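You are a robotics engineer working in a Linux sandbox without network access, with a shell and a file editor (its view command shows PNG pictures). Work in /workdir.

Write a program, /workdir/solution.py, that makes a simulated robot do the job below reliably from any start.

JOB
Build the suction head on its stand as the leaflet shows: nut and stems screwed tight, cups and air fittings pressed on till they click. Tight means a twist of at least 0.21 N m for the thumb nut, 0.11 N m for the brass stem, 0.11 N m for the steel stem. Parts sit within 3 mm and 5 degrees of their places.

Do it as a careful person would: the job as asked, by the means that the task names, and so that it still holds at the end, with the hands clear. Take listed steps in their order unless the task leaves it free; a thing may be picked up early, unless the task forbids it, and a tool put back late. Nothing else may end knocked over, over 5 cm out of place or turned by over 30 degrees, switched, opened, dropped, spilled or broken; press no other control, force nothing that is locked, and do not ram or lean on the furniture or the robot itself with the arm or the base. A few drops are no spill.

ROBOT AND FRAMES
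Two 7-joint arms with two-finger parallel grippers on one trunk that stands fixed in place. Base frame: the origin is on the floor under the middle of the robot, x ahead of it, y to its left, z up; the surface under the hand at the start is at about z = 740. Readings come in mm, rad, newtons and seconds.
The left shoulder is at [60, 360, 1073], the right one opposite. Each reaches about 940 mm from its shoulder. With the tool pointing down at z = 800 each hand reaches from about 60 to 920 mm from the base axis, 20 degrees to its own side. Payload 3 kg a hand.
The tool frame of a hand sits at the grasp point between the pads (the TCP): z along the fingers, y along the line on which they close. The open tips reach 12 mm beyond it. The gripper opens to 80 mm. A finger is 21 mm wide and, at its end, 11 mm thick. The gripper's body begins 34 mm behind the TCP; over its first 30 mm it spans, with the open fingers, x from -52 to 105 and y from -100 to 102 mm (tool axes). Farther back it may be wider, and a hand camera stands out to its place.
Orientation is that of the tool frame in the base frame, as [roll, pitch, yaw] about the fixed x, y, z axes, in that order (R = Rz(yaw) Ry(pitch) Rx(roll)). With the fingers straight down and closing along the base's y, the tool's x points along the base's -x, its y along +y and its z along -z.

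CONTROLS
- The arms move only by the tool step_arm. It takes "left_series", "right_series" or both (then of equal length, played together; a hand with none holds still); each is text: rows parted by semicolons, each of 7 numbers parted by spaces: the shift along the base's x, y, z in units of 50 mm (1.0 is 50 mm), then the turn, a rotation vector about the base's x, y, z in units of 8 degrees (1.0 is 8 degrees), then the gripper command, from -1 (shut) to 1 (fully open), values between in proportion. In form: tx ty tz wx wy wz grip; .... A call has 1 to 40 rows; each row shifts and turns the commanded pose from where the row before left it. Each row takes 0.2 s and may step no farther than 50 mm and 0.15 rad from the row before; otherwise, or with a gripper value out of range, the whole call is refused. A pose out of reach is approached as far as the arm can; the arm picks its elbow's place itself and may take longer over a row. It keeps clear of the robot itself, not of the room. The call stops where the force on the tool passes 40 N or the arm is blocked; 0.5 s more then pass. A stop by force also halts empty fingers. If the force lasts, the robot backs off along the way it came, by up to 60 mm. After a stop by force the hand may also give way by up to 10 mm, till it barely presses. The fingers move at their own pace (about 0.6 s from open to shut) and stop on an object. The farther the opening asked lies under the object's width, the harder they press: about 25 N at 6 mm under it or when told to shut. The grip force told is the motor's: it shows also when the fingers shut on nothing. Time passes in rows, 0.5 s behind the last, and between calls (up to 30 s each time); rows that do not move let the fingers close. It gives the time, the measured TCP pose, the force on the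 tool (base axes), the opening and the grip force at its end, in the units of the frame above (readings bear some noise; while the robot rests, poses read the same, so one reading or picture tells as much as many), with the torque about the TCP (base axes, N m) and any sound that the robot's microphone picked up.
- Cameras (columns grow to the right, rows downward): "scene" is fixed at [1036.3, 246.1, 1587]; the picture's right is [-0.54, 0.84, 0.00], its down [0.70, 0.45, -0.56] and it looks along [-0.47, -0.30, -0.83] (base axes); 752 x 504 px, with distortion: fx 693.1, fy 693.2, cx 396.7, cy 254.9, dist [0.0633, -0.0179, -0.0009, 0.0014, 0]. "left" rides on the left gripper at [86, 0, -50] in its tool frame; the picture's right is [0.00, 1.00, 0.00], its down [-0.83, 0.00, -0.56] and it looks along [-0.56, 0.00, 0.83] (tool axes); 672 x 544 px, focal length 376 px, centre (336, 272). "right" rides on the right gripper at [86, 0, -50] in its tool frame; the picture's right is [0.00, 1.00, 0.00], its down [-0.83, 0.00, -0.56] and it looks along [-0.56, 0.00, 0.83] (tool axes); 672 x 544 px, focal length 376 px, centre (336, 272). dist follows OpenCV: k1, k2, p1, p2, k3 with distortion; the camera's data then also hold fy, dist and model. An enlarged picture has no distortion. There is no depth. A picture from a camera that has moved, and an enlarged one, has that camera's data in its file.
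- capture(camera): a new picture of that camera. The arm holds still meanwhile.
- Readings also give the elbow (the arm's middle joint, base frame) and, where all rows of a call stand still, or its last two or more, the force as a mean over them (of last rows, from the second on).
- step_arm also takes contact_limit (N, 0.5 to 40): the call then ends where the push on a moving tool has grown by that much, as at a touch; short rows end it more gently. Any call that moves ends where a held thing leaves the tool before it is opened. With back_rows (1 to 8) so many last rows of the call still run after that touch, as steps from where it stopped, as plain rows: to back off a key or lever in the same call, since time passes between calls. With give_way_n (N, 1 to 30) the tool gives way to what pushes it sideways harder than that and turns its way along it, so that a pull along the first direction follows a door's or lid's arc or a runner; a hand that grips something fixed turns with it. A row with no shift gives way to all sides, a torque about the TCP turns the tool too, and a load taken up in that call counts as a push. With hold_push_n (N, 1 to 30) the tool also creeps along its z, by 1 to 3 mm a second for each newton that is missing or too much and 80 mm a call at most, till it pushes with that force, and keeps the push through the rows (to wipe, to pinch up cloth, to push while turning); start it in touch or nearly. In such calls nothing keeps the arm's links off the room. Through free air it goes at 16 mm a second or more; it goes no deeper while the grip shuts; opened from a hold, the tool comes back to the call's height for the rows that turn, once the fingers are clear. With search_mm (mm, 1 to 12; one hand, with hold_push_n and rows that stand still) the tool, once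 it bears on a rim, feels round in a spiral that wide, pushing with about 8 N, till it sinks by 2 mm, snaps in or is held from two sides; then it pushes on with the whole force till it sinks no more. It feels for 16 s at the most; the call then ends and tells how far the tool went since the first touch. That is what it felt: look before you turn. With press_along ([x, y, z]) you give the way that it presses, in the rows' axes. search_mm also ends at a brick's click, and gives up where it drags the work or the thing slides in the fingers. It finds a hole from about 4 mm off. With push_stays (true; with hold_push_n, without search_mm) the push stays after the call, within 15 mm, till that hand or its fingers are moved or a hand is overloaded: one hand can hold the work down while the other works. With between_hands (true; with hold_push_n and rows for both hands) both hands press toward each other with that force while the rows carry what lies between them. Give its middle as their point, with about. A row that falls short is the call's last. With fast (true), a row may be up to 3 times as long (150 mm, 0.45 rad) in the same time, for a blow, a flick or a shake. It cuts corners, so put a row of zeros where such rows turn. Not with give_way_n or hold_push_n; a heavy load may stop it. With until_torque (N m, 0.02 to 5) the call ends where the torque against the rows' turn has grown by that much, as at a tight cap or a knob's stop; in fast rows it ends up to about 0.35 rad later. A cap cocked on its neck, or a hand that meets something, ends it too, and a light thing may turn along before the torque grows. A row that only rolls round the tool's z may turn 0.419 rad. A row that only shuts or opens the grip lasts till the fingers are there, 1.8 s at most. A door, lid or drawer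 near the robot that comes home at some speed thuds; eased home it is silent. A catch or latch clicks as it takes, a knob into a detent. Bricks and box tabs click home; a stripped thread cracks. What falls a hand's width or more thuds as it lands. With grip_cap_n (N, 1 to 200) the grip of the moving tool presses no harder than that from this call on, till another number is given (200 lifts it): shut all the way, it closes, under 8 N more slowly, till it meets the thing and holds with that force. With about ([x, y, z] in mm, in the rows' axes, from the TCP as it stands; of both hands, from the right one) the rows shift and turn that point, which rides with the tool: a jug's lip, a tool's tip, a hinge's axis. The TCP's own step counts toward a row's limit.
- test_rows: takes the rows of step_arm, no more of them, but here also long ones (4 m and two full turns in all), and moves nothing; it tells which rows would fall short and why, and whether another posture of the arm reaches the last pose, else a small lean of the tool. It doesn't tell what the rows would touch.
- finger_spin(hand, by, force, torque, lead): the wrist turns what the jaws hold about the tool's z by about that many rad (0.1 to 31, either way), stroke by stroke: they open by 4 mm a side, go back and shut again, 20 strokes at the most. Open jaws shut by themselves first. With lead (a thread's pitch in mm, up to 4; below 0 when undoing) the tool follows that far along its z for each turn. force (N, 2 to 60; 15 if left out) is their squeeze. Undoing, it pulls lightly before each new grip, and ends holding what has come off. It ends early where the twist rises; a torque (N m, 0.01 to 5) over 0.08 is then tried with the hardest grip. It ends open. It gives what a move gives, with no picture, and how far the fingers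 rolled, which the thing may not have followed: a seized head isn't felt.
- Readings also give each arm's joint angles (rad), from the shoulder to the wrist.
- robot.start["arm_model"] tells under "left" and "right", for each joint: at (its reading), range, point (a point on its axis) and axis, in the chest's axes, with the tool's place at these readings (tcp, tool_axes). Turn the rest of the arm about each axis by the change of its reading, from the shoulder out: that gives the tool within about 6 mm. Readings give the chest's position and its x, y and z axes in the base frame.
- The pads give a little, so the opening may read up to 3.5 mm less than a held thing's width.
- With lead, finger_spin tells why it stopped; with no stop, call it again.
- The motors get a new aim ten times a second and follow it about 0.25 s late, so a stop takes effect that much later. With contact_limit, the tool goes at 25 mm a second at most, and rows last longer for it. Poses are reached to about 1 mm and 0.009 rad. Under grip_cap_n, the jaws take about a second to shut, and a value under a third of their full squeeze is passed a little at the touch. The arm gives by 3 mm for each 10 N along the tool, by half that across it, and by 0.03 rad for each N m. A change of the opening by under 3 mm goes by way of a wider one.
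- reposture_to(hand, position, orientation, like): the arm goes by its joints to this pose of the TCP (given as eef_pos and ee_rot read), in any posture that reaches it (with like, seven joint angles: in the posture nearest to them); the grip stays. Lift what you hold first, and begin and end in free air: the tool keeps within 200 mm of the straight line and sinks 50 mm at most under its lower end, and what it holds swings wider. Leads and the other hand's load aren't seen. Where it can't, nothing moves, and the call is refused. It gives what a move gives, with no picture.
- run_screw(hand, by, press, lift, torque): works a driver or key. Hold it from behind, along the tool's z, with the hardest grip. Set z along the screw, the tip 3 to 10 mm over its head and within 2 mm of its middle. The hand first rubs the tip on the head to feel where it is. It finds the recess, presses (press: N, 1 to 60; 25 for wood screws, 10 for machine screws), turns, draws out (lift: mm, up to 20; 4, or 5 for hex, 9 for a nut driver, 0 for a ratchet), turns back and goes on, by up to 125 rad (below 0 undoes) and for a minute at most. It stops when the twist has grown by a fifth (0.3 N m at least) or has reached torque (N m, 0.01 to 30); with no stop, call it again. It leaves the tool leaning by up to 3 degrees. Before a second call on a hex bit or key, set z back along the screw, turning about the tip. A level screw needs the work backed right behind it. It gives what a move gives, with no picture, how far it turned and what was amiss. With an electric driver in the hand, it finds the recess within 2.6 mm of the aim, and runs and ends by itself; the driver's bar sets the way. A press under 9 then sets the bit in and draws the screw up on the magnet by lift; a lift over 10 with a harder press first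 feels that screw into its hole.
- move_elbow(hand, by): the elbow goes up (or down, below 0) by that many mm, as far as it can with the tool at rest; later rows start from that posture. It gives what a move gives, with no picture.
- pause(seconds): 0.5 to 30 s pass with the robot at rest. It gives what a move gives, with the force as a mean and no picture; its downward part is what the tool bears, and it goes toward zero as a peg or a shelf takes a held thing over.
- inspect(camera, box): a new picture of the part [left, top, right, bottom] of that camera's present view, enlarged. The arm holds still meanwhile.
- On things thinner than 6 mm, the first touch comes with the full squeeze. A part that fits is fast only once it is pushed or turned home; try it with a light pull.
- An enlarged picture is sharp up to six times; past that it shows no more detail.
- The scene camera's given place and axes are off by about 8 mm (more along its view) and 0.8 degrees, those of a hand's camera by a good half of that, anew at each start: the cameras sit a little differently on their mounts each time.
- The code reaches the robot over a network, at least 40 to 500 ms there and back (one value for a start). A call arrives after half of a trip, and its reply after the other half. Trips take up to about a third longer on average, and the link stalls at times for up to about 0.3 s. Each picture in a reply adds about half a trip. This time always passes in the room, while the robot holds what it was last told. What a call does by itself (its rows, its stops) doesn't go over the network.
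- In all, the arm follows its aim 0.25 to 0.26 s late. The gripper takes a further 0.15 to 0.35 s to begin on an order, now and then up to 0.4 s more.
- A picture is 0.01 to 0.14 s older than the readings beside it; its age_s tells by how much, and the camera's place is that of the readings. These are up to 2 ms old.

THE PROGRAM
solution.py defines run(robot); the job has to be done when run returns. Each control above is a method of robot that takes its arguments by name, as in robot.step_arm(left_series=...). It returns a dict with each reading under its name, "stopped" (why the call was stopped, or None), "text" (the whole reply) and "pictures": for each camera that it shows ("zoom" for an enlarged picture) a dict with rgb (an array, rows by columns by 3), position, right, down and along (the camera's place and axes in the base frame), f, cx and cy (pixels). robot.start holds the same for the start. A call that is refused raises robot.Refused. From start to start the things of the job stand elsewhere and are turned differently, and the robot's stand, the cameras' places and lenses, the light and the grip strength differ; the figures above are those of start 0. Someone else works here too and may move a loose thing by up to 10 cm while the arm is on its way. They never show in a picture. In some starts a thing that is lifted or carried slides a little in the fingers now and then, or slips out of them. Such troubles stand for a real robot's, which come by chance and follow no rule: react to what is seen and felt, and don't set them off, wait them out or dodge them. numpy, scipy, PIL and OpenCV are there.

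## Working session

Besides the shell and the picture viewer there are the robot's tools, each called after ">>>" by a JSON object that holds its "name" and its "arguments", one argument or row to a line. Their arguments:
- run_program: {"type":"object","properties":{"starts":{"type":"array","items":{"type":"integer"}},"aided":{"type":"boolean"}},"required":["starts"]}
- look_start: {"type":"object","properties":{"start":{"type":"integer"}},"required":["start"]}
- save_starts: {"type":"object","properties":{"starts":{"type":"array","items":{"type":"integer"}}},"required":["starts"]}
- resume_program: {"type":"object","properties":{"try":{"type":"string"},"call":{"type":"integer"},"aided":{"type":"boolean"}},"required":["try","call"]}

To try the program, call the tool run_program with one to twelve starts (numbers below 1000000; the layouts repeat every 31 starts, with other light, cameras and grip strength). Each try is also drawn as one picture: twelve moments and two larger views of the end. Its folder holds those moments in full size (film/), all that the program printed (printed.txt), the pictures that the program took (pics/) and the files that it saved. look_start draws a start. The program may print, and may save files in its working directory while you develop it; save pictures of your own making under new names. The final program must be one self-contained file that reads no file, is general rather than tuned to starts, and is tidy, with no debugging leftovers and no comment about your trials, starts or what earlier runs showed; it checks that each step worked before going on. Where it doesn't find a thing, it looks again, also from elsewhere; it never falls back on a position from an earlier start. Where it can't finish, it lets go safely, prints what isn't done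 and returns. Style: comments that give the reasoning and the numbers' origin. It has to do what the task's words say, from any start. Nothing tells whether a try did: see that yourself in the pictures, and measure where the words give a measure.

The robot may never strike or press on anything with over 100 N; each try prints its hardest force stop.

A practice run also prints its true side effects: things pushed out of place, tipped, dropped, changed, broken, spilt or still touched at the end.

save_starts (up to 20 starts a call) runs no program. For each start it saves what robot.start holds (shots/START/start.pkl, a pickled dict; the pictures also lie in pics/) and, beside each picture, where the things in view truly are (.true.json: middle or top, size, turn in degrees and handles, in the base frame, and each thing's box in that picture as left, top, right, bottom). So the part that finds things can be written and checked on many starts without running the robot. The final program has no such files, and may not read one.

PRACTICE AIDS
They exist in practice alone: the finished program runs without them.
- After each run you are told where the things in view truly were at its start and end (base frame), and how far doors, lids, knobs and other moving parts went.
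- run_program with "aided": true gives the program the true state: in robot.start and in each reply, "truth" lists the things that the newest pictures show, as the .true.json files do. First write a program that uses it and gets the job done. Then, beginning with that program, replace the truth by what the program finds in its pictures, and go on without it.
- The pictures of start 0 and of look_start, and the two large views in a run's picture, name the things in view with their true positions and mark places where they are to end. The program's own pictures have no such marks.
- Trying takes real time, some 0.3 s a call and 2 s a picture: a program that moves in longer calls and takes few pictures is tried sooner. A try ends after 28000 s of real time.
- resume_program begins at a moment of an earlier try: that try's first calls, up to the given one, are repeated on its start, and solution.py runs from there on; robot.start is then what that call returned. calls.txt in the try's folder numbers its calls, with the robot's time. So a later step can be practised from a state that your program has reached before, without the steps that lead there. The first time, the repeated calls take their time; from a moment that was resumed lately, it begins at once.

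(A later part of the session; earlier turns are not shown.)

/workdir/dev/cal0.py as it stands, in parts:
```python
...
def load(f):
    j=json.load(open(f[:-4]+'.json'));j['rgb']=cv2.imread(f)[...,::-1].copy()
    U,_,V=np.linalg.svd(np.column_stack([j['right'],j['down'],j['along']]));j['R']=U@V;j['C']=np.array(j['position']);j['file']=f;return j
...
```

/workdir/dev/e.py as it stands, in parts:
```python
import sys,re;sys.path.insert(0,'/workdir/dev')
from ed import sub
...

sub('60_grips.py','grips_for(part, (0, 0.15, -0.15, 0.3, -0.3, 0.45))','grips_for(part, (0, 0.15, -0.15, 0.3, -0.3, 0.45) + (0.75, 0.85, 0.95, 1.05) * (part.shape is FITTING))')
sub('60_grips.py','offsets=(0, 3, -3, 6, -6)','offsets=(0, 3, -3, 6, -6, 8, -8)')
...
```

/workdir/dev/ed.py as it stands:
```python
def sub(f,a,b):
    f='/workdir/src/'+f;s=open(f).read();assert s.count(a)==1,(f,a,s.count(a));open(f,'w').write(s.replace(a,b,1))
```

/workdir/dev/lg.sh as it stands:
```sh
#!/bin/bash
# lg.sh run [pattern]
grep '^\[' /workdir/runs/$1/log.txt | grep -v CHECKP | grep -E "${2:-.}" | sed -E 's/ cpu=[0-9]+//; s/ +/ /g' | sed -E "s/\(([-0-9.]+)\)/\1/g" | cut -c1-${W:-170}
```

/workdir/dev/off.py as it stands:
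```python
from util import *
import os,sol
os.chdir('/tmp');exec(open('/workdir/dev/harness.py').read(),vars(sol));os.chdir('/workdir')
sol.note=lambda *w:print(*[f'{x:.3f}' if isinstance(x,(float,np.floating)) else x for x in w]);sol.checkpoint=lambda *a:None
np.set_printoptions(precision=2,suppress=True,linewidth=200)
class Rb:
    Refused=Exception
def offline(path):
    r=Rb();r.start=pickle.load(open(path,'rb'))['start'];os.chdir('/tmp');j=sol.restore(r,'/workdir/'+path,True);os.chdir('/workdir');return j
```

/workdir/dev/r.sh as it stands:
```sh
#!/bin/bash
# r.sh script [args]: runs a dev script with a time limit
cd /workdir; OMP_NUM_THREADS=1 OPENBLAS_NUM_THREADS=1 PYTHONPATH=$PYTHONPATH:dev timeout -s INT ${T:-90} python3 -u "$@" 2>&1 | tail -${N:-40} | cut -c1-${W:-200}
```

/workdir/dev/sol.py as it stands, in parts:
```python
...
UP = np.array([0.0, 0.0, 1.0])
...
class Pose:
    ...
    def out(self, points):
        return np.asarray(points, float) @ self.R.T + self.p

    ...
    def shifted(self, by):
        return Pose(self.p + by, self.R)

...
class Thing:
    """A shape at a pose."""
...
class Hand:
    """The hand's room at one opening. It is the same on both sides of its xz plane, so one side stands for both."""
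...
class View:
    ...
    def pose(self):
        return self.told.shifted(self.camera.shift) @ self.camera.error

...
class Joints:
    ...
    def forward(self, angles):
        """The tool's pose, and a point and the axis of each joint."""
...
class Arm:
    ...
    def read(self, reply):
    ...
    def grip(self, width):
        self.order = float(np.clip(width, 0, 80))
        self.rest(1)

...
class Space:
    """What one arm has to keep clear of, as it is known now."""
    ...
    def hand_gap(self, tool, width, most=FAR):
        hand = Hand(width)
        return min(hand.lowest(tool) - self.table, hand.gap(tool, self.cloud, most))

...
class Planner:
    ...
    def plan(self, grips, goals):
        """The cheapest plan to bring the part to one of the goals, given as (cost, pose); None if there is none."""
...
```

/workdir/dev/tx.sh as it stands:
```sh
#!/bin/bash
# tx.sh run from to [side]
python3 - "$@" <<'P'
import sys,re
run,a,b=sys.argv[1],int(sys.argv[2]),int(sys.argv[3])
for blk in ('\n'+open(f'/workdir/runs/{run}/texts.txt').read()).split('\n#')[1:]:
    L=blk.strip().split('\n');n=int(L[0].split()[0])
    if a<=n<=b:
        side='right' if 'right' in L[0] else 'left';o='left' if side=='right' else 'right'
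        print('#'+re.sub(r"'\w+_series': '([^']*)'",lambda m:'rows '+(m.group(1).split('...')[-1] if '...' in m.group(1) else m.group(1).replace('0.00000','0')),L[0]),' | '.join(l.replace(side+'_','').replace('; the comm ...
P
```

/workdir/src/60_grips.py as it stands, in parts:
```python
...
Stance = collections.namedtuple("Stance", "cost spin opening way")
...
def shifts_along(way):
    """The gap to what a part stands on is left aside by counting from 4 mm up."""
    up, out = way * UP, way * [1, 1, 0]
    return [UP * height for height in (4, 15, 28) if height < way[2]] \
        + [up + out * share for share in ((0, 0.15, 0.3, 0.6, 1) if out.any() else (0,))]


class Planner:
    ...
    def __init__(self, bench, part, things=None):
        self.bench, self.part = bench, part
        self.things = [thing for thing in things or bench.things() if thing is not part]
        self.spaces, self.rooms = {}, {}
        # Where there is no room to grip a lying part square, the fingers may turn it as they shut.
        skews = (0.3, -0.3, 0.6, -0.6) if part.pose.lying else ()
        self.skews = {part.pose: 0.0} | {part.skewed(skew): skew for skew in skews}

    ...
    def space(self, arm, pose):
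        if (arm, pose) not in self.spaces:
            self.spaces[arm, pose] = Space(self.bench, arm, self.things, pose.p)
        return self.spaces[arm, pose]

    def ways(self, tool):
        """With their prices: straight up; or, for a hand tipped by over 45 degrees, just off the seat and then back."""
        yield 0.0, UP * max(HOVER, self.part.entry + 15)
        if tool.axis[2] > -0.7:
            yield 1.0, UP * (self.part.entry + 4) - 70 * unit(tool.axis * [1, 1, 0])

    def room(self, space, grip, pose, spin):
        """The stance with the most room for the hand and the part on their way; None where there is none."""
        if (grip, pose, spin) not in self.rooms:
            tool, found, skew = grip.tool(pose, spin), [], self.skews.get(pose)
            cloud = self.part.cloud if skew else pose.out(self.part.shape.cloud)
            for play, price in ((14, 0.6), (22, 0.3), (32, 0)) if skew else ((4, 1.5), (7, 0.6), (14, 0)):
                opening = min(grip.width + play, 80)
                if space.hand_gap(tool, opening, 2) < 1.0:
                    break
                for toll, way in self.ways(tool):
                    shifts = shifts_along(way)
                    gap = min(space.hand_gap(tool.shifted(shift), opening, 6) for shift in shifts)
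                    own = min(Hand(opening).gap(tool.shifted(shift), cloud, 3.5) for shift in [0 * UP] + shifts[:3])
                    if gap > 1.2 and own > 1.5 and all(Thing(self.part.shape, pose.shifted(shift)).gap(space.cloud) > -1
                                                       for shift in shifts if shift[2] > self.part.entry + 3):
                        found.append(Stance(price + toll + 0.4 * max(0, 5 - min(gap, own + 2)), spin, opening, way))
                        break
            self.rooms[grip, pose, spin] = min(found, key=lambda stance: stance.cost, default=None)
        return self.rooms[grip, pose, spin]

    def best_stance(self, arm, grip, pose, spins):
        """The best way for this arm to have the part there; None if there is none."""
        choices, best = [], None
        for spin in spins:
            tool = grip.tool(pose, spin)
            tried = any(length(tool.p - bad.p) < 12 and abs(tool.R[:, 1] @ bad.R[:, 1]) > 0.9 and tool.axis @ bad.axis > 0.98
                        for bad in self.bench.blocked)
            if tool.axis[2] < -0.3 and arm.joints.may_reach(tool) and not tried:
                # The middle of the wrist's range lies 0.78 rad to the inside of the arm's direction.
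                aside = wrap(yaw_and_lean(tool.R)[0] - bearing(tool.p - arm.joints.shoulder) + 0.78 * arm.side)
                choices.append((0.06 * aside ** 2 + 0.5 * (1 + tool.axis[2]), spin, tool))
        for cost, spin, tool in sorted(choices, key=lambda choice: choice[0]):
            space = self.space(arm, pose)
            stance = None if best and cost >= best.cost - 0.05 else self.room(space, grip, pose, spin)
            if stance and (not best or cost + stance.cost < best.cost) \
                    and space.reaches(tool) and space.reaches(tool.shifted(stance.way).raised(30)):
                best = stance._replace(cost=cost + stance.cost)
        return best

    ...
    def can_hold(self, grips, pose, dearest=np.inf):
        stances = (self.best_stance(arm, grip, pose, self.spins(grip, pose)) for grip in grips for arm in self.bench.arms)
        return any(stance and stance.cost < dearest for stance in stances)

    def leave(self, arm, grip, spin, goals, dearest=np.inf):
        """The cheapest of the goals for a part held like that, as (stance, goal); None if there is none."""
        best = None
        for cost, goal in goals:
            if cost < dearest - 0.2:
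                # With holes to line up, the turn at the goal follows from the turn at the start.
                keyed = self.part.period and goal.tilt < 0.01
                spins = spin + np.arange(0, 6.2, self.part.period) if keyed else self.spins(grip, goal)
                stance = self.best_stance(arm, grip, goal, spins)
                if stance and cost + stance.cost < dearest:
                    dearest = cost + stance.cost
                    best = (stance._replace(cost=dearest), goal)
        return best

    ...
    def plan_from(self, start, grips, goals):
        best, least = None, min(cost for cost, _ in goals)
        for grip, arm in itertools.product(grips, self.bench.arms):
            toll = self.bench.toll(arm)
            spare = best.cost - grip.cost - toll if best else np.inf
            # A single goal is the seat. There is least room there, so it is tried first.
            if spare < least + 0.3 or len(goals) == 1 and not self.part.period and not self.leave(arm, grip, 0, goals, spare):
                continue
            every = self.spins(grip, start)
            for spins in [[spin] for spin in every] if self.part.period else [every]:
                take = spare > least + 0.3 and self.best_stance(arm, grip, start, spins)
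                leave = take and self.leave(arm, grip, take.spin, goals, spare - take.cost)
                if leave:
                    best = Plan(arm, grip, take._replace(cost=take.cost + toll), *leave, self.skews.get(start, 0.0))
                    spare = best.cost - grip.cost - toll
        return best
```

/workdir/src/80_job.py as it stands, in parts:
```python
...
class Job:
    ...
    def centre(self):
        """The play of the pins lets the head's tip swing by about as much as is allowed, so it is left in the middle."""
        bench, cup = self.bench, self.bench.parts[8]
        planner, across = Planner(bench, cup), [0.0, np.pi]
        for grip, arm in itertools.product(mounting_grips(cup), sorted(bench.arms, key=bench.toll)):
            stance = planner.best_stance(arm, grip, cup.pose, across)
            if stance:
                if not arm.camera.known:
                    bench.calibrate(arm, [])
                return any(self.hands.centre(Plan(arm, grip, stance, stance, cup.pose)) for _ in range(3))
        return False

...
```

```bash
cd /workdir && python3 - <<'P'
import sys;sys.path.insert(0,'/workdir/dev')
from ed import sub
sub('60_grips.py','''        self.spaces, self.rooms = {}, {}
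''','''        # The same questions come up again and again.
        self.space, self.room, self.best_stance = map(functools.lru_cache(None), (self.space, self.room, self.best_stance))
''')
sub('60_grips.py','''        if (arm, pose) not in self.spaces:
            self.spaces[arm, pose] = Space(self.bench, arm, self.things, pose.p)
        return self.spaces[arm, pose]
''','''        return Space(self.bench, arm, self.things, pose.p)
''')
s=open('/workdir/src/60_grips.py').read()
a=s.index('    def room(');b=s.index('        choices, best = [], None')
s=s[:a]+'''    def room(self, grip, pose, spin):
        """The stance with the most room for the hand and the part on their way; None where there is none."""
        space, tool, skew, found = self.space(self.bench.working, pose), grip.tool(pose, spin), self.skews.get(pose), []
        cloud = self.part.cloud if skew else pose.out(self.part.shape.cloud)
        for play, price in ((14, 0.6), (22, 0.3), (32, 0)) if skew else ((4, 1.5), (7, 0.6), (14, 0)):
            opening = min(grip.width + play, 80)
            if space.hand_gap(tool, opening, 2) < 1.0:
                break
            for toll, way in self.ways(tool):
                shifts = shifts_along(way)
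                gap = min(space.hand_gap(tool.shifted(shift), opening, 6) for shift in shifts)
                own = min(Hand(opening).gap(tool.shifted(shift), cloud, 3.5) for shift in [0 * UP] + shifts[:3])
                if gap > 1.2 and own > 1.5 and all(Thing(self.part.shape, pose.shifted(shift)).gap(space.cloud) > -1
                                                   for shift in shifts if shift[2] > self.part.entry + 3):
                    found.append(Stance(price + toll + 0.4 * max(0, 5 - min(gap, own + 2)), spin, opening, way))
                    break
        return min(found, key=lambda stance: stance.cost, default=None)

    def best_stance(self, arm, grip, pose, spins=None):
        """The best way for this arm to have the part there, at one of the spins or at any; None if there is none."""
'''+s[b:]
s=s.replace('''        for spin in spins:
            tool = grip.tool(pose, spin)
            tried''','''        for spin in spins or self.spins(grip, pose):
            tool = grip.tool(pose, spin)
            tried''').replace('self.room(space, grip, pose, spin)','self.room(grip, pose, spin)')
s=s.replace('self.best_stance(arm, grip, pose, self.spins(grip, pose))','self.best_stance(arm, grip, pose)')
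s=s.replace('''                spins = spin + np.arange(0, 6.2, self.part.period) if keyed else self.spins(grip, goal)
                stance = self.best_stance(arm, grip, goal, spins)
''','''                stance = self.best_stance(arm, grip, goal, tuple(spin + np.arange(0, 6.2, self.part.period)) if keyed else None)
''')
s=s.replace('''            every = self.spins(grip, start)
            for spins in [[spin] for spin in every] if self.part.period else [every]:
''','''            for spins in [(spin,) for spin in self.spins(grip, start)] if self.part.period else [None]:
''')
open('/workdir/src/60_grips.py','w').write(s)
sub('80_job.py','Planner(bench, cup), [0.0, np.pi]','Planner(bench, cup), (0.0, np.pi)')
P
./build.sh dev/harness.py; dev/r.sh dev/k5.py 10,90,2 1,90,0
```

```text
outer air 90 s2 [772. 100.] [22, 248, 207] g-0.3>0 g>0  37s
spacer 90 s0 [780. -72.] [46, 185, 55] g>0 g>0  3s
```

>>> {"name": "run_program", "arguments": {
  "starts": [3,6,12,1,5,7,10,15]
}}

```text
start 3: the program ran to its end; ended at 753 s after 225 calls; force stops 0; side effects: none; picture: runs/024_start3/film.png
truly, at the start (base frame, mm): tool flange middle [708.0, -50.0, 772.0], turned 19.0 degrees; spacer middle [722.0, 125.0, 747.0], turned 153.0 degrees; tool arm middle [766.0, -134.0, 745.0], turned 179.0 degrees; thick washer middle [779.0, 41.0, 744.0], turned 3.0 degrees; brass stem middle [345.0, -106.0, 770.0], turned -17.0 degrees; suction cup middle [464.0, -172.0, 753.0], turned 169.0 degrees; steel stem middle [445.0, 110.0, 770.0], turned 107.0 degrees; suction cup middle [615.0, -138.0, 753.0], turned -72.0 degrees; air fitting middle [617.0, -26.0, 754.0], turned 94.0 degrees; air fitting middle [379.0, -191.0, 754.0], turned -18.0 degrees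; thumb nut middle [854.0, -40.0, 749.0], turned -154.0 degrees; leaflet middle [566.0, -320.0, 873.0], turned 178.0 degrees
truly, at the end (base frame, mm): tool flange middle [685.0, 50.0, 802.0], turned 0.0 degrees; spacer middle [684.0, 50.0, 795.0], turned -180.0 degrees; tool arm middle [608.0, 49.0, 807.0], turned -179.0 degrees; thick washer middle [685.0, 50.0, 816.0], turned 83.0 degrees; brass stem middle [595.0, 49.0, 834.0], turned -31.0 degrees; suction cup middle [464.0, -172.0, 753.0], turned 169.0 degrees; steel stem middle [519.0, 48.0, 834.0], turned 116.0 degrees; suction cup middle [615.0, -138.0, 753.0], turned -72.0 degrees; air fitting middle [617.0, -26.0, 754.0], turned 94.0 degrees; air fitting middle [379.0, -191.0, 754.0], turned -18.0 degrees; thumb nut middle [685.0, 50.0, 829.0], turned 75.0 degrees; leaflet middle [566.0, -320.0, 873.0], turned 178.0 degrees
Giving up: there is no free way for the right hand.
While standing back: there is no free way for the right hand.
Not done: black cup, orange cup, inner air fitting, outer air fitting

start 6: the program ran to its end; ended at 392 s after 168 calls; force stops 0; side effects: none; picture: runs/024_start6/film.png
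truly, at the start (base frame, mm): tool flange middle [821.0, 89.0, 772.0], turned 4.0 degrees; spacer middle [561.0, -50.0, 747.0], turned 77.0 degrees; tool arm middle [688.0, -130.0, 745.0], turned 180.0 degrees; thick washer middle [503.0, 121.0, 744.0], turned 76.0 degrees; brass stem middle [669.0, -190.0, 770.0], turned 28.0 degrees; suction cup middle [693.0, -95.0, 753.0], turned 161.0 degrees; steel stem middle [545.0, -161.0, 749.0], turned -117.0 degrees; suction cup middle [414.0, 31.0, 753.0], turned 114.0 degrees; air fitting middle [290.0, -138.0, 754.0], turned -160.0 degrees; air fitting middle [639.0, -59.0, 754.0], turned -167.0 degrees; thumb nut middle [865.0, 21.0, 749.0], turned 102.0 degrees; leaflet middle [511.0, -327.0, 873.0], turned -179.0 degrees; seal carton middle [875.0, -375.0, 755.0], turned -178.0 degrees; seal carton middle [872.0, -432.0, 755.0], turned 177.0 degrees
truly, at the end (base frame, mm): tool flange middle [635.0, 50.0, 802.0], turned -180.0 degrees; spacer middle [635.0, 51.0, 795.0], turned 0.0 degrees; tool arm middle [559.0, 48.0, 807.0], turned -178.0 degrees; thick washer middle [635.0, 50.0, 816.0], turned 86.0 degrees; brass stem middle [669.0, -190.0, 770.0], turned 28.0 degrees; suction cup middle [693.0, -95.0, 753.0], turned 162.0 degrees; steel stem middle [545.0, -161.0, 749.0], turned -117.0 degrees; air fitting middle [290.0, -138.0, 754.0], turned -160.0 degrees; air fitting middle [639.0, -59.0, 754.0], turned -167.0 degrees; thumb nut middle [865.0, 21.0, 749.0], turned 102.0 degrees; leaflet middle [511.0, -327.0, 873.0], turned -179.0 degrees
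Giving up: the left hand was stopped on its way: stopped in row 2 (left hand): the arm was blocked (forearm on something outside); the commanded pose is now the measured one.
Not done: thumb nut, brass stem, steel stem, black cup, orange cup, inner air fitting, outer air fitting

start 12: the program ran to its end; ended at 955 s after 344 calls; force stops 0; side effects: none; picture: runs/024_start12/film.png
truly, at the start (base frame, mm): tool flange middle [673.0, -34.0, 772.0], turned 5.0 degrees; spacer middle [790.0, 109.0, 747.0], turned 43.0 degrees; tool arm middle [836.0, -27.0, 745.0], turned -129.0 degrees; thick washer middle [821.0, 191.0, 744.0], turned -155.0 degrees; brass stem middle [603.0, 161.0, 751.0], turned -135.0 degrees; suction cup middle [795.0, -56.0, 763.0], turned -114.0 degrees; steel stem middle [742.0, -2.0, 770.0], turned 33.0 degrees; suction cup middle [858.0, -19.0, 763.0], turned 107.0 degrees; air fitting middle [653.0, -239.0, 754.0], turned -38.0 degrees; air fitting middle [479.0, -204.0, 754.0], turned 58.0 degrees; thumb nut middle [747.0, 246.0, 749.0], turned -147.0 degrees; leaflet middle [884.0, -276.0, 873.0], turned -130.0 degrees
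truly, at the end (base frame, mm): tool flange middle [661.0, 96.0, 802.0], turned 44.0 degrees; spacer middle [661.0, 96.0, 795.0], turned -137.0 degrees; tool arm middle [607.0, 42.0, 807.0], turned -135.0 degrees; thick washer middle [661.0, 96.0, 816.0], turned -172.0 degrees; brass stem middle [597.0, 32.0, 834.0], turned 34.0 degrees; suction cup middle [597.0, 32.0, 869.0], turned -99.0 degrees; steel stem middle [544.0, -21.0, 835.0], turned -18.0 degrees; suction cup middle [544.0, -21.0, 870.0], turned 20.0 degrees; air fitting middle [624.0, 59.0, 819.0], turned -53.0 degrees; air fitting middle [570.0, 6.0, 819.0], turned 102.0 degrees; thumb nut middle [661.0, 96.0, 829.0], turned 173.0 degrees
The suction head is built.

start 1: the program ran to its end; ended at 964 s after 341 calls; force stops 0; side effects: none; picture: runs/024_start1/film.png
truly, at the start (base frame, mm): tool flange middle [883.0, 70.0, 772.0], turned 130.0 degrees; spacer middle [797.0, 71.0, 747.0], turned -89.0 degrees; tool arm middle [811.0, -84.0, 745.0], turned 20.0 degrees; thick washer middle [627.0, -46.0, 744.0], turned -150.0 degrees; brass stem middle [604.0, 58.0, 780.0], turned 81.0 degrees; suction cup middle [634.0, -165.0, 753.0], turned 11.0 degrees; steel stem middle [557.0, 27.0, 780.0], turned -50.0 degrees; suction cup middle [491.0, -79.0, 769.0], turned 43.0 degrees; air fitting middle [395.0, -178.0, 754.0], turned 14.0 degrees; air fitting middle [358.0, 130.0, 754.0], turned 96.0 degrees; thumb nut middle [550.0, 127.0, 749.0], turned -2.0 degrees; leaflet middle [603.0, -352.0, 873.0], turned -169.0 degrees
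truly, at the end (base frame, mm): tool flange middle [685.0, 50.0, 802.0], turned -180.0 degrees; spacer middle [685.0, 50.0, 795.0], turned -1.0 degrees; tool arm middle [608.0, 50.0, 807.0], turned -180.0 degrees; thick washer middle [684.0, 50.0, 816.0], turned -149.0 degrees; brass stem middle [595.0, 50.0, 834.0], turned 5.0 degrees; suction cup middle [595.0, 50.0, 869.0], turned 26.0 degrees; steel stem middle [519.0, 50.0, 834.0], turned -49.0 degrees; suction cup middle [519.0, 50.0, 869.0], turned 58.0 degrees; air fitting middle [633.0, 50.0, 819.0], turned 119.0 degrees; air fitting middle [557.0, 50.0, 819.0], turned 96.0 degrees; thumb nut middle [685.0, 50.0, 829.0], turned -14.0 degrees; leaflet middle [603.0, -352.0, 873.0], turned -169.0 degrees
The suction head is built.

start 5: the program ran to its end; ended at 343 s after 121 calls; force stops 0; side effects: none; picture: runs/024_start5/film.png
truly, at the start (base frame, mm): tool flange middle [507.0, 186.0, 772.0], turned -19.0 degrees; spacer middle [808.0, 194.0, 747.0], turned 125.0 degrees; tool arm middle [690.0, -52.0, 745.0], turned -136.0 degrees; thick washer middle [536.0, 22.0, 744.0], turned 151.0 degrees; brass stem middle [875.0, 175.0, 770.0], turned 96.0 degrees; suction cup middle [603.0, 257.0, 753.0], turned 24.0 degrees; steel stem middle [622.0, 43.0, 770.0], turned -57.0 degrees; suction cup middle [636.0, -44.0, 753.0], turned -89.0 degrees; air fitting middle [423.0, -30.0, 754.0], turned -3.0 degrees; thumb nut middle [696.0, 79.0, 749.0], turned 96.0 degrees; leaflet middle [788.0, -182.0, 873.0], turned -132.0 degrees
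truly, at the end (base frame, mm): tool flange middle [590.0, 166.0, 802.0], turned 46.0 degrees; spacer middle [590.0, 165.0, 795.0], turned -134.0 degrees; tool arm middle [690.0, -52.0, 745.0], turned -136.0 degrees; thick washer middle [536.0, 22.0, 744.0], turned 151.0 degrees; brass stem middle [875.0, 175.0, 770.0], turned 96.0 degrees; suction cup middle [603.0, 257.0, 753.0], turned 24.0 degrees; steel stem middle [622.0, 43.0, 770.0], turned -57.0 degrees; suction cup middle [636.0, -44.0, 753.0], turned -89.0 degrees; air fitting middle [423.0, -30.0, 754.0], turned -3.0 degrees; air fitting middle [394.0, -68.0, 754.0], turned -30.0 degrees; thumb nut middle [696.0, 79.0, 749.0], turned 96.0 degrees
Giving up: there is no way to grip the tool arm.
Not done: tool arm, washer, thumb nut, brass stem, steel stem, black cup, orange cup, inner air fitting, outer air fitting

start 7: the program ran to its end; ended at 1061 s after 367 calls; force stops 0; side effects: none; picture: runs/024_start7/film.png
truly, at the start (base frame, mm): tool flange middle [877.0, 48.0, 772.0], turned -158.0 degrees; spacer middle [601.0, -73.0, 747.0], turned -29.0 degrees; tool arm middle [680.0, -157.0, 745.0], turned 176.0 degrees; thick washer middle [780.0, 160.0, 744.0], turned -43.0 degrees; brass stem middle [558.0, 8.0, 761.0], turned -137.0 degrees; suction cup middle [426.0, -8.0, 753.0], turned 54.0 degrees; steel stem middle [364.0, 2.0, 770.0], turned -54.0 degrees; suction cup middle [711.0, -155.0, 763.0], turned 179.0 degrees; air fitting middle [315.0, -125.0, 754.0], turned -116.0 degrees; air fitting middle [384.0, -155.0, 754.0], turned 45.0 degrees; thumb nut middle [741.0, 59.0, 749.0], turned 45.0 degrees; leaflet middle [550.0, -368.0, 873.0],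 turned -168.0 degrees; seal carton middle [875.0, -375.0, 755.0], turned -178.0 degrees
truly, at the end (base frame, mm): tool flange middle [635.0, 50.0, 802.0], turned -1.0 degrees; spacer middle [635.0, 50.0, 795.0], turned -1.0 degrees; tool arm middle [558.0, 49.0, 807.0], turned -180.0 degrees; thick washer middle [635.0, 49.0, 816.0], turned -51.0 degrees; brass stem middle [545.0, 49.0, 834.0], turned -123.0 degrees; suction cup middle [545.0, 49.0, 869.0], turned 70.0 degrees; steel stem middle [469.0, 49.0, 835.0], turned -37.0 degrees; suction cup middle [469.0, 49.0, 870.0], turned -157.0 degrees; air fitting middle [507.0, 49.0, 819.0], turned -40.0 degrees; air fitting middle [583.0, 49.0, 819.0], turned -30.0 degrees; thumb nut middle [635.0, 50.0, 829.0], turned 79.0 degrees; leaflet middle [550.0, -369.0, 873.0], turned -168.0 degrees
The suction head is built.

start 10: the program ran to its end; ended at 358 s after 131 calls; force stops 0; side effects: none; picture: runs/024_start10/film.png
truly, at the start (base frame, mm): tool flange middle [774.0, -2.0, 772.0], turned 65.0 degrees; spacer middle [869.0, -24.0, 747.0], turned 71.0 degrees; tool arm middle [634.0, -166.0, 745.0], turned -1.0 degrees; thick washer middle [577.0, -99.0, 744.0], turned 165.0 degrees; brass stem middle [476.0, -72.0, 770.0], turned -105.0 degrees; suction cup middle [581.0, 6.0, 762.0], turned -149.0 degrees; steel stem middle [480.0, -224.0, 770.0], turned 172.0 degrees; suction cup middle [296.0, -124.0, 753.0], turned 149.0 degrees; air fitting middle [350.0, -51.0, 754.0], turned -53.0 degrees; air fitting middle [391.0, -219.0, 754.0], turned -79.0 degrees; thumb nut middle [796.0, -93.0, 749.0], turned -80.0 degrees; leaflet middle [542.0, -389.0, 873.0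], turned 170.0 degrees
truly, at the end (base frame, mm): tool flange middle [635.0, 0.0, 802.0], turned 0.0 degrees; spacer middle [869.0, -24.0, 747.0], turned 71.0 degrees; tool arm middle [633.0, -168.0, 745.0], turned 0.0 degrees; thick washer middle [577.0, -99.0, 744.0], turned 165.0 degrees; brass stem middle [476.0, -72.0, 770.0], turned -105.0 degrees; suction cup middle [581.0, 6.0, 762.0], turned -149.0 degrees; steel stem middle [480.0, -224.0, 770.0], turned 172.0 degrees; suction cup middle [296.0, -124.0, 753.0], turned 149.0 degrees; air fitting middle [350.0, -51.0, 754.0], turned -53.0 degrees; air fitting middle [391.0, -219.0, 754.0], turned -79.0 degrees; thumb nut middle [796.0, -93.0, 749.0], turned -80.0 degrees; leaflet middle [542.0, -389.0, 873.0], turned 170.0 degrees
Giving up: there is no way to grip the spacer.
Not done: spacer, tool arm, washer, thumb nut, brass stem, steel stem, black cup, orange cup, inner air fitting, outer air fitting

start 15: the program ran to its end; ended at 3395 s after 1084 calls; force stops 0; side effects: sh cup big on the floor; picture: runs/024_start15/film.png
truly, at the start (base frame, mm): tool flange middle [874.0, 191.0, 772.0], turned -12.0 degrees; spacer middle [636.0, 71.0, 747.0], turned -121.0 degrees; tool arm middle [785.0, 51.0, 745.0], turned -120.0 degrees; thick washer middle [720.0, 349.0, 744.0], turned 24.0 degrees; brass stem middle [671.0, -69.0, 770.0], turned -109.0 degrees; suction cup middle [613.0, 244.0, 752.0], turned -75.0 degrees; steel stem middle [403.0, -62.0, 770.0], turned 122.0 degrees; suction cup middle [458.0, -178.0, 753.0], turned 141.0 degrees; air fitting middle [555.0, -214.0, 754.0], turned -108.0 degrees; air fitting middle [426.0, -125.0, 754.0],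 turned 4.0 degrees; thumb nut middle [382.0, 50.0, 749.0], turned 42.0 degrees; leaflet middle [833.0, -176.0, 873.0], turned -127.0 degrees
truly, at the end (base frame, mm): tool flange middle [590.0, 166.0, 802.0], turned 44.0 degrees; tool arm middle [536.0, 112.0, 807.0], turned -135.0 degrees; thick washer middle [590.0, 165.0, 816.0], turned 9.0 degrees; brass stem middle [527.0, 102.0, 834.0], turned -108.0 degrees; steel stem middle [473.0, 48.0, 834.0], turned 140.0 degrees; suction cup middle [458.0, -178.0, 753.0], turned 141.0 degrees; air fitting middle [555.0, -214.0, 754.0], turned -108.0 degrees; air fitting middle [426.0, -125.0, 754.0], turned 4.0 degrees; thumb nut middle [590.0, 166.0, 829.0], turned -5.0 degrees
Giving up: the black cup is nowhere to be seen.
Not done: black cup, orange cup, inner air fitting, outer air fitting
```

```bash
cd /workdir; cat > dev/sb.sh <<'E'
#!/bin/bash
# sb.sh run n pattern: log without repeats
W=${W:-150} /workdir/dev/lg.sh $1 "${3:-SETB|aside|>>|gone|at seat|plan.*None|CRASH}" | sed -E 's/ t=[0-9]+//; s/\(\[/[/g; s/\]\)/]/g; s/ ,/,/g' | awk '{k=$0; sub(/^[^ ]* /,"",k); if(!(k in s)) print; s[k]=1}' | head -${2:-12}
E
chmod +x dev/sb.sh; for s in 3 6 5 10; do echo == $s; dev/sb.sh 024_start$s 10 'SETB|aside|>>|gone|at seat|plan.*None|elbow'; done; echo == 15; dev/sb.sh 024_start15 14 'SETB|black cup|>>'; dev/tx.sh 024_start3 212 216 | cut -c1-300; grep "joint angles" runs/024_start3/texts.txt | tail -2
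```

```text
== 3
[124] plan thumb nut None
[124] aside thumb nut 7 ('right', 2.73, [-0.43, 0., -0.9 ], [ 0., 0., 20.8], [ 712., -108., 740.14], 0.0, 0.0, (43.2, [ 0., 0., 50.]
[215] elbow [ 1.13 0.47 -0.42 1.98 0.27 0.74 -1.8 ] True None
[215] SETBACK there is no free way for the right hand
[216] elbow [ 1.13 0.47 -0.42 1.98 0.27 0.75 -1.81] True None
== 6
[48] SETBACK the hand met something beside the spacer
[66] SETBACK the spacer has slid in the fingers
[148] plan thumb nut None
[148] aside thumb nut 8 ('left', 2.88, [-0.56, 0., -0.83], [ 0., 0., 22.], [584., -92., 739.86], 0.0, 0.0, (43.2, [ 0., 0., 50.]))
[151] >> the left forearm leant on something, up to 46 N
[151] >> hardest press of base, trunk or arm so far: 45 N
[151] SETBACK the hand met something beside the thumb nut
[152] >> the left forearm leant on something, up to 10 N
[158] aside thumb nut 8 ('left', 3.3, [-0.68, 0., -0.73], [ 0., 0., 22.9], [584., -92., 739.86], 0.0, 0.0, (43.2, [ 0., 0., 50.]))
[159] >> the left forearm leant on something, up to 28 N
== 5
[66] plan tool arm None
[66] aside tool arm 23 None
[66] aside tool arm 24 None
[66] SETBACK there is no way to grip the tool arm
== 10
[44] plan spacer None
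[44] aside spacer 12 ('right', 4.94, [-0.56, 0., -0.83], [ 0., 0., 17.13], [360., 20., 739.93], 0.0, 0.0, (65.8, [ 0., 0., 61.]))
[60] >> the right forearm leant on something, up to 5 N
[61] >> the right forearm leant on something, up to 23 N
[61] SETBACK the hand met something beside the spacer
[68] aside spacer 12 ('right', 3.19, [-0.68, 0., -0.73], [ 0., 0., 17.9], [ 744., -252., 740.06], 0.0, 0.0, (65.8, [ 0., 0., 61.]))
[71] >> the right forearm leant on something, up to 42 N
[71] >> hardest press of base, trunk or arm so far: 41 N
[72] >> the right forearm leant on something, up to 10 N
[78] aside spacer 12 ('right', 3.88, [-0.78, 0., -0.62], [ 0., 0., 16.98], [ 744., -252., 740.06], 0.0, 0.0, (65.8, [ 0., 0., 61.])
== 15
[28] search black cup 0.451 [604.1 235.15 745.84] 1.131
[113] SETBACK the thumb nut has slid in the fingers
[180] SETBACK the steel stem doesn't go in
[218] examined black cup [0.55 0.26 0.99] 1.131 1.144 0.769 0.550
[218] aside black cup 8 ('left', 1.61, [ 0.3, 0., -0.96], [ 0., 0., 25.5], [664., 276.01, 739.56], 0.0, 0.0, (47.8, [ 0., 0., 50.])
[220] sight black cup [ 0.04 0.04 -0. ] -0.006 0.676 0.449
[225] hold black cup 0.000 [ 0. 0. -0.22] -0.000 0.374 0.390 31.700
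[225] hold black cup -1.500 [0. 0. 2.39] -0.000 0.385 0.429 31.700
[228] SETBACK the black cup has slipped
[234] search black cup 0.471 [642.73 254.56 746.24] 1.138
[240] examined black cup [0.05 0.08 0.32] 1.138 1.135 0.757 0.528
[240] aside black cup 8 ('left', 3.6, [ 0.3, 0., -0.96], [ 3., 0., 31.4], [664., 276.01, 739.56], 0.0, 0.6, (55.8, [ 0., 0., 50.]))
[242] sight black cup [ 0.07 -0.11 0. ] 0.004 0.835 0.497
[246] >> heard: thud, thud, thud, thud
#212 inspect {'camera': 'right', 'box': [217, 178, 464, 378]} 
#213 capture {'camera': 'right'} 
#214 inspect {'camera': 'right', 'box': [193, 197, 485, 433]} 
#215 move_elbow {'hand': 'right', 'by': 100} time_s: 720.1 | eef_pos: [517.2, 47.2, 885.6] | ee_rot: [-3.141, -0.005, -0.784] | contact_force: [-0.3, 0.6, 0.0] | gripper_width: 30.7 | finger_force: 0.1 | right hand out of reach, approached as far as the arm can: row 1
#216 move_elbow {'hand': 'right', 'by': 100} time_s: 723.4 | eef_pos: [517.1, 47.2, 885.6] | ee_rot: [-3.141, -0.005, -0.784] | contact_force: [0.4, -0.2, 0.2] | gripper_width: 30.7 | finger_force: 0.0 | right hand out of reach, approached as far as the arm can: row 1
left_joint angles: [0.178, -0.255, -0.154, 1.916, -0.042, 1.478, 0.03]
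right_joint angles: [1.131, 0.473, -0.421, 1.976, 0.269, 0.747, -1.806]
```

```bash
cd /workdir && dev/tx.sh 024_start6 149 152 | cut -c1-420; awk '/^#149 /,/^#153 /' runs/024_start6/texts.txt | grep -E "left_(joint|elbow)"; awk '/^#59 /,/^#62 /' runs/024_start10/texts.txt | grep -E "right_(joint|elbow|eef)"; ls runs/024_start6/film | head -20; python3 -c "
import cv2,glob,numpy as np
f=sorted(glob.glob('runs/024_start6/film/*'));print(cv2.imread(f[0]).shape)"
```

```text
#149 step_arm {rows x29} time_s: 332.0 | eef_pos: [864.1, 21.3, 811.4] | ee_rot: [-3.14, -0.599, -0.27] | contact_force: [-0.7, 0.6, 0.2] | gripper_width: 42.8 | finger_force: 0.0
#150 inspect {'camera': 'left', 'box': [251, 295, 432, 441]} 
#151 step_arm {rows x6, 'contact_limit': 6} time_s: 335.5 | eef_pos: [869.6, 19.4, 789.8] | ee_rot: [3.135, -0.618, -0.253] | contact_force: [0.0, -0.3, -0.3] | gripper_width: 42.8 | finger_force: 0.1 | the left forearm leant on something, up to 46 N | hardest press of base, trunk or arm so far: 45 N | stops so far: 1 | stopped in row 6 (left hand): the arm was blocked (forearm on something outside)
#152 step_arm {rows x3, 'contact_limit': 15} time_s: 337.4 | eef_pos: [864.9, 22.3, 809.2] | ee_rot: [3.136, -0.616, -0.253] | contact_force: [0.0, 0.2, -0.6] | gripper_width: 42.8 | finger_force: 0.0 | the left forearm leant on something, up to 10 N | hardest press of base, trunk or arm so far: 45 N | stops so far: 1
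left_joint angles: [0.209, 1.29, 0.332, 0.909, -0.728, 0.431, -2.616]
left_elbow: [369.6, 265.6, 1085.9]
left_joint angles: [0.234, 1.382, 0.323, 0.796, -0.717, 0.424, -2.621]
left_elbow: [371.0, 260.1, 1055.3]
left_joint angles: [0.215, 1.292, 0.312, 0.916, -0.737, 0.401, -2.583]
left_elbow: [372.5, 264.7, 1085.0]
right_eef_pos: [868.2, -23.8, 762.4]
right_joint angles: [0.243, 1.456, 0.311, 0.738, -0.417, 0.389, -3.065]
right_elbow: [365.1, -257.1, 1035.3]
right_eef_pos: [870.6, -23.3, 766.3]
right_joint angles: [0.248, 1.461, 0.302, 0.723, -0.419, 0.38, -3.058]
right_elbow: [367.9, -257.9, 1029.1]
00_0s.png
01_20s.png
02_45s.png
03_79s.png
04_97s.png
05_123s.png
06_149s.png
07_184s.png
08_220s.png
09_274s.png
10_332s.png
11_392s.png
(400, 640, 3)
```

View /workdir/runs/024_start6/film.png

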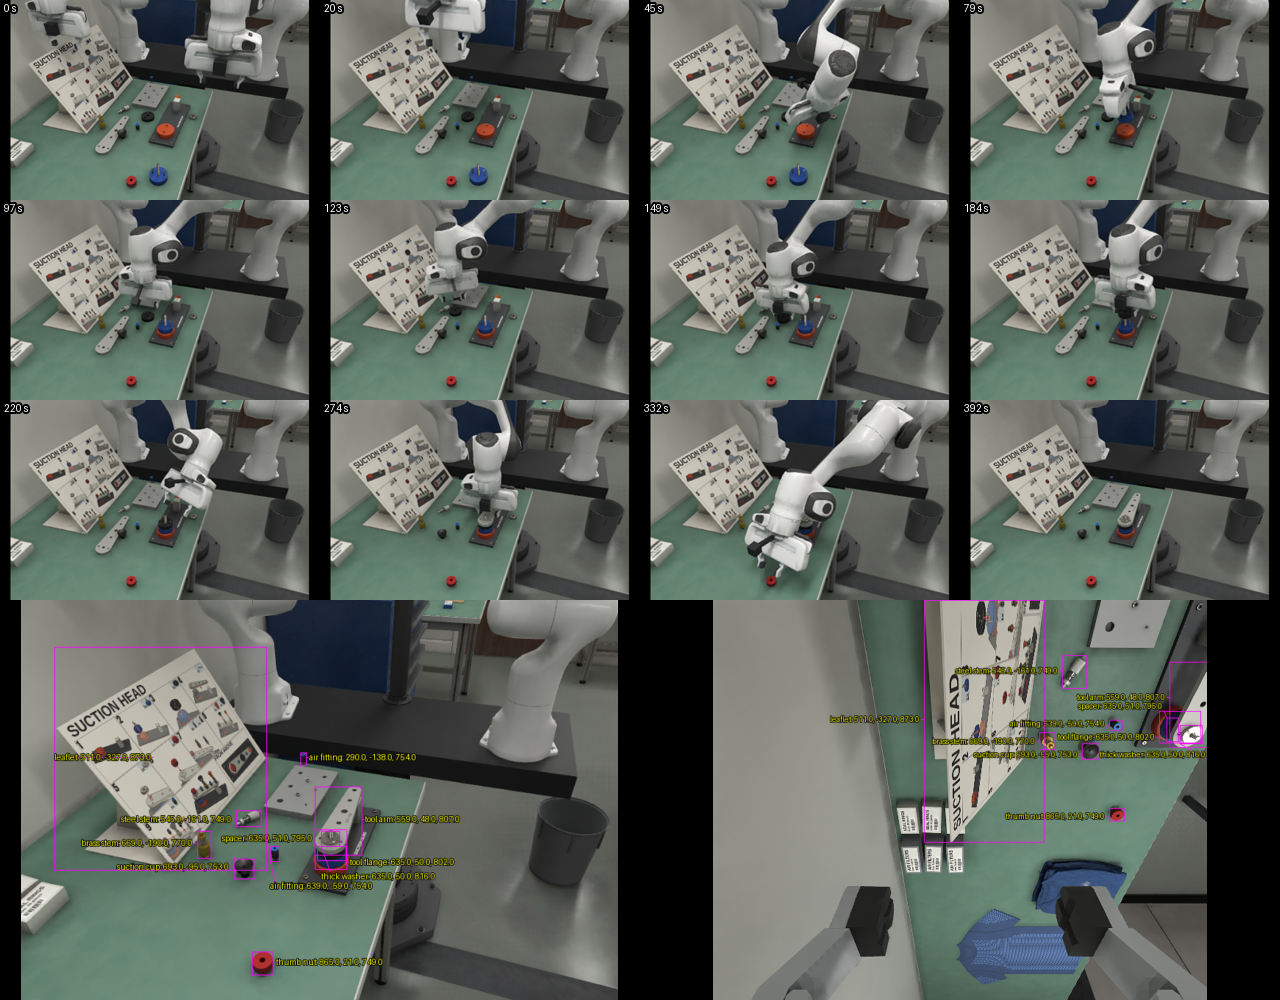

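```bash
cd /workdir && cat > dev/k6.py <<'E'
from off import *
j=offline('runs/024_start6/state_148.pkl');b=j.bench;J=b.arms[0].joints
print(J.low,J.high)
for a in ([0.234,1.382,0.323,0.796,-0.717,0.424,-2.621],[0.215,1.292,0.312,0.916,-0.737,0.401,-2.583]):
    t,P,A=J.forward(np.array(a));print(t.p);print(P[3:].round());
E
dev/r.sh dev/k6.py; python3 -c "
import cv2,glob,numpy as np
f=sorted(glob.glob('runs/024_start10/film/*'));print(f)
cv2.imwrite('v/a.png',np.hstack([cv2.imread('runs/024_start6/film/10_332s.png'),cv2.imread(f[4])]))"; grep -h "leant" runs/*/log.txt | sed -E 's/.*>> //; s/[0-9]+ N//' | sort | uniq -c; grep -n "^\[6[01] \|^\[71 " runs/024_start10/log.txt | cut -c1-40
```

```text
[-2.78 -1.65 -2.78  0.6  -2.78 -0.5  -3.57] [2.78 1.65 2.78 2.96 2.78 3.04 2.  ]
[869.87  19.34 790.88]
[[ 370.  259. 1055.]
 [ 705.  109.  915.]
 [ 705.  109.  915.]
 [ 814.   35.  872.]]
[864.98  22.32 808.61]
[[ 373.  266. 1084.]
 [ 702.  114.  934.]
 [ 702.  114.  934.]
 [ 809.   37.  890.]]
['runs/024_start10/film/00_0s.png', 'runs/024_start10/film/01_21s.png', 'runs/024_start10/film/02_33s.png', 'runs/024_start10/film/03_65s.png', 'runs/024_start10/film/04_89s.png', 'runs/024_start10/film/05_101s.png', 'runs/024_start10/film/06_128s.png', 'runs/024_start10/film/07_148s.png', 'runs/024_start10/film/08_193s.png', 'runs/024_start10/film/09_256s.png', 'runs/024_start10/film/10_305s.png', 'runs/024_start10/film/11_358s.png']
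     14 the left forearm leant on something, up to 
      9 the right forearm leant on something, up to 
29:[60 t=114 cpu=34]   >> the right fore
30:[61 t=116 cpu=34]   >> the right fore
31:[61 t=116 cpu=34] SETBACK the hand me
38:[71 t=141 cpu=39]   >> the right fore
39:[71 t=141 cpu=39]   >> hardest press 
40:[71 t=141 cpu=39] SETBACK the hand me
```

View /workdir/v/a.png

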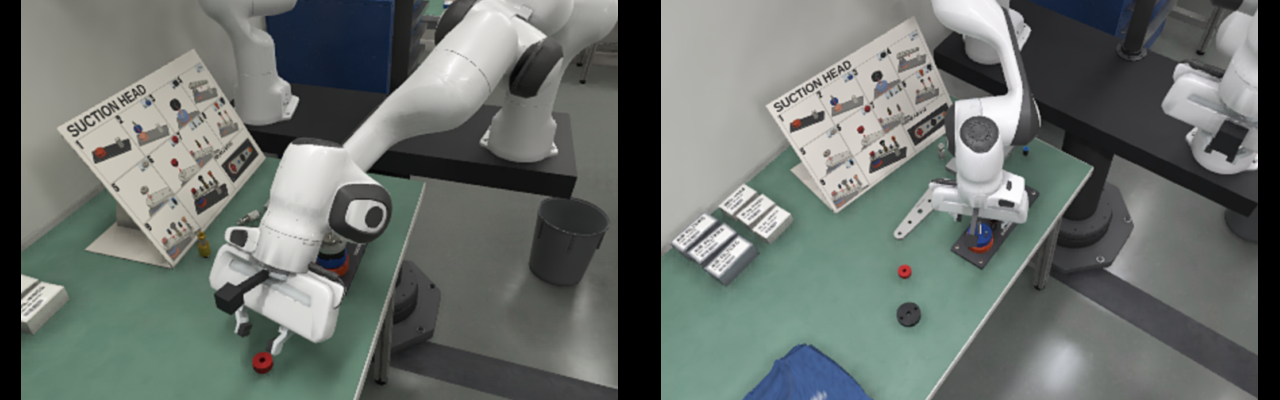

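```bash
cd /workdir && python3 - <<'P'
import json,glob
d=json.load(open('shots/5/pics/000_scene.true.json'));print(d.keys());print(d['things'][2]);print([t for t in d['things'] if t['name']=='leaflet'])
print(len(glob.glob('shots/*')))
P
grep -n "def truth_of" -A22 dev/t6.py | cut -c1-220; for r in runs/02[34]_start*; do grep -h "calibrated left" $r/log.txt | cut -d' ' -f7-13 | cut -c1-50 | sed "s#^#${r##*_} #"; done | sort -u -k1,1
```

```text
dict_keys(['time_s', 'things'])
{'name': 'tool arm', 'centre': [690.0, -52.0, 745.0], 'size': [207.0, 54.0, 10.0], 'yaw': -136.0, 'tilt': 0, 'foot_top_z': [740.0, 750.0], 'box': [223, 210, 323, 297]}
[{'name': 'leaflet', 'centre': [788.0, -182.0, 873.0], 'size': [420.0, 193.0, 265.0], 'yaw': -132.0, 'tilt': 0, 'foot_top_z': [740.0, 1005.0], 'box': [17, -12, 334, 312]}]
31
3:def truth_of(s):
4-    T={}
5-    for t in truths(s):
6-        n={'thick washer':'washer'}.get(t['name'],t['name'])
7-        if n=='suction cup': n='black cup' if max(t['size'])>30 else 'orange cup'
8-        T.setdefault(n,[]).append(t)
9-    return T
10-def setup(run):
11-    cam=Camera();V=panoramas(run,cam)
12-    cam.cast=np.median([c for c in map(mat_colour,(v.rgb for v in V)) if c is not None],axis=0)
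13-    f='dev/cache_'+os.path.basename(run)+'.pkl'
14-    if not os.path.exists(f):
15-        st=find_stand(V,740)
16-        fit(st,V,[15,15,4,0,0,.1],(10,7,5,3,2,1.5,1),cameras=[cam])
17-        N=[View(pic(g),cam) for g in sorted(glob.glob(run+'/pics/*_zoom.png'))[12:17]]
18-        for v in N: v.screens=fingers(v.told@LENS.inverse(),80)
19-        fit(st,V+N,[5,5,4,0,0,.02],(2,1.5,1,.7,.5,.4),cameras=[cam])
20-        lf=find_leaflet(V,st);fit(lf,V,[15,15,0,0,0,.1],(16,12,8,5,3,2))
21-        pickle.dump((st.pose,lf.pose,cam.error),open(f,'wb'))
22-    a,b,cam.error=pickle.load(open(f,'rb'))
23-    return V,[Thing(STAND,a),Thing(TRAY,a@TRAY_ON_BENCH),Thing(LEAFLET,b)],a.p[2]
24-if __name__=='__main__':
25-  for run in sys.argv[1:]:
start0 [635.16  49.83 740.07] -3.139 [-0.39 -0.3
start1 [684.72  49.57 739.84] 3.141 [-0.54 
start10 [634.61  -0.17 739.93] 3.140 [-0.09 
start12 [660.76  95.74 739.75] -2.358 [-0.14 -0.72
start15 [590.16 165.79 739.56] -2.355 [ 0.43 -0.26
start3 [684.48  49.47 739.6 ] 3.139 [
start5 [590.79 165.84 738.99] -2.354 [ 0.06 
start6 [634.9   49.74 739.78] -3.140 [-0.55
start7 [635.13  49.65 739.55] -3.137 [-0.42 -0.66
```

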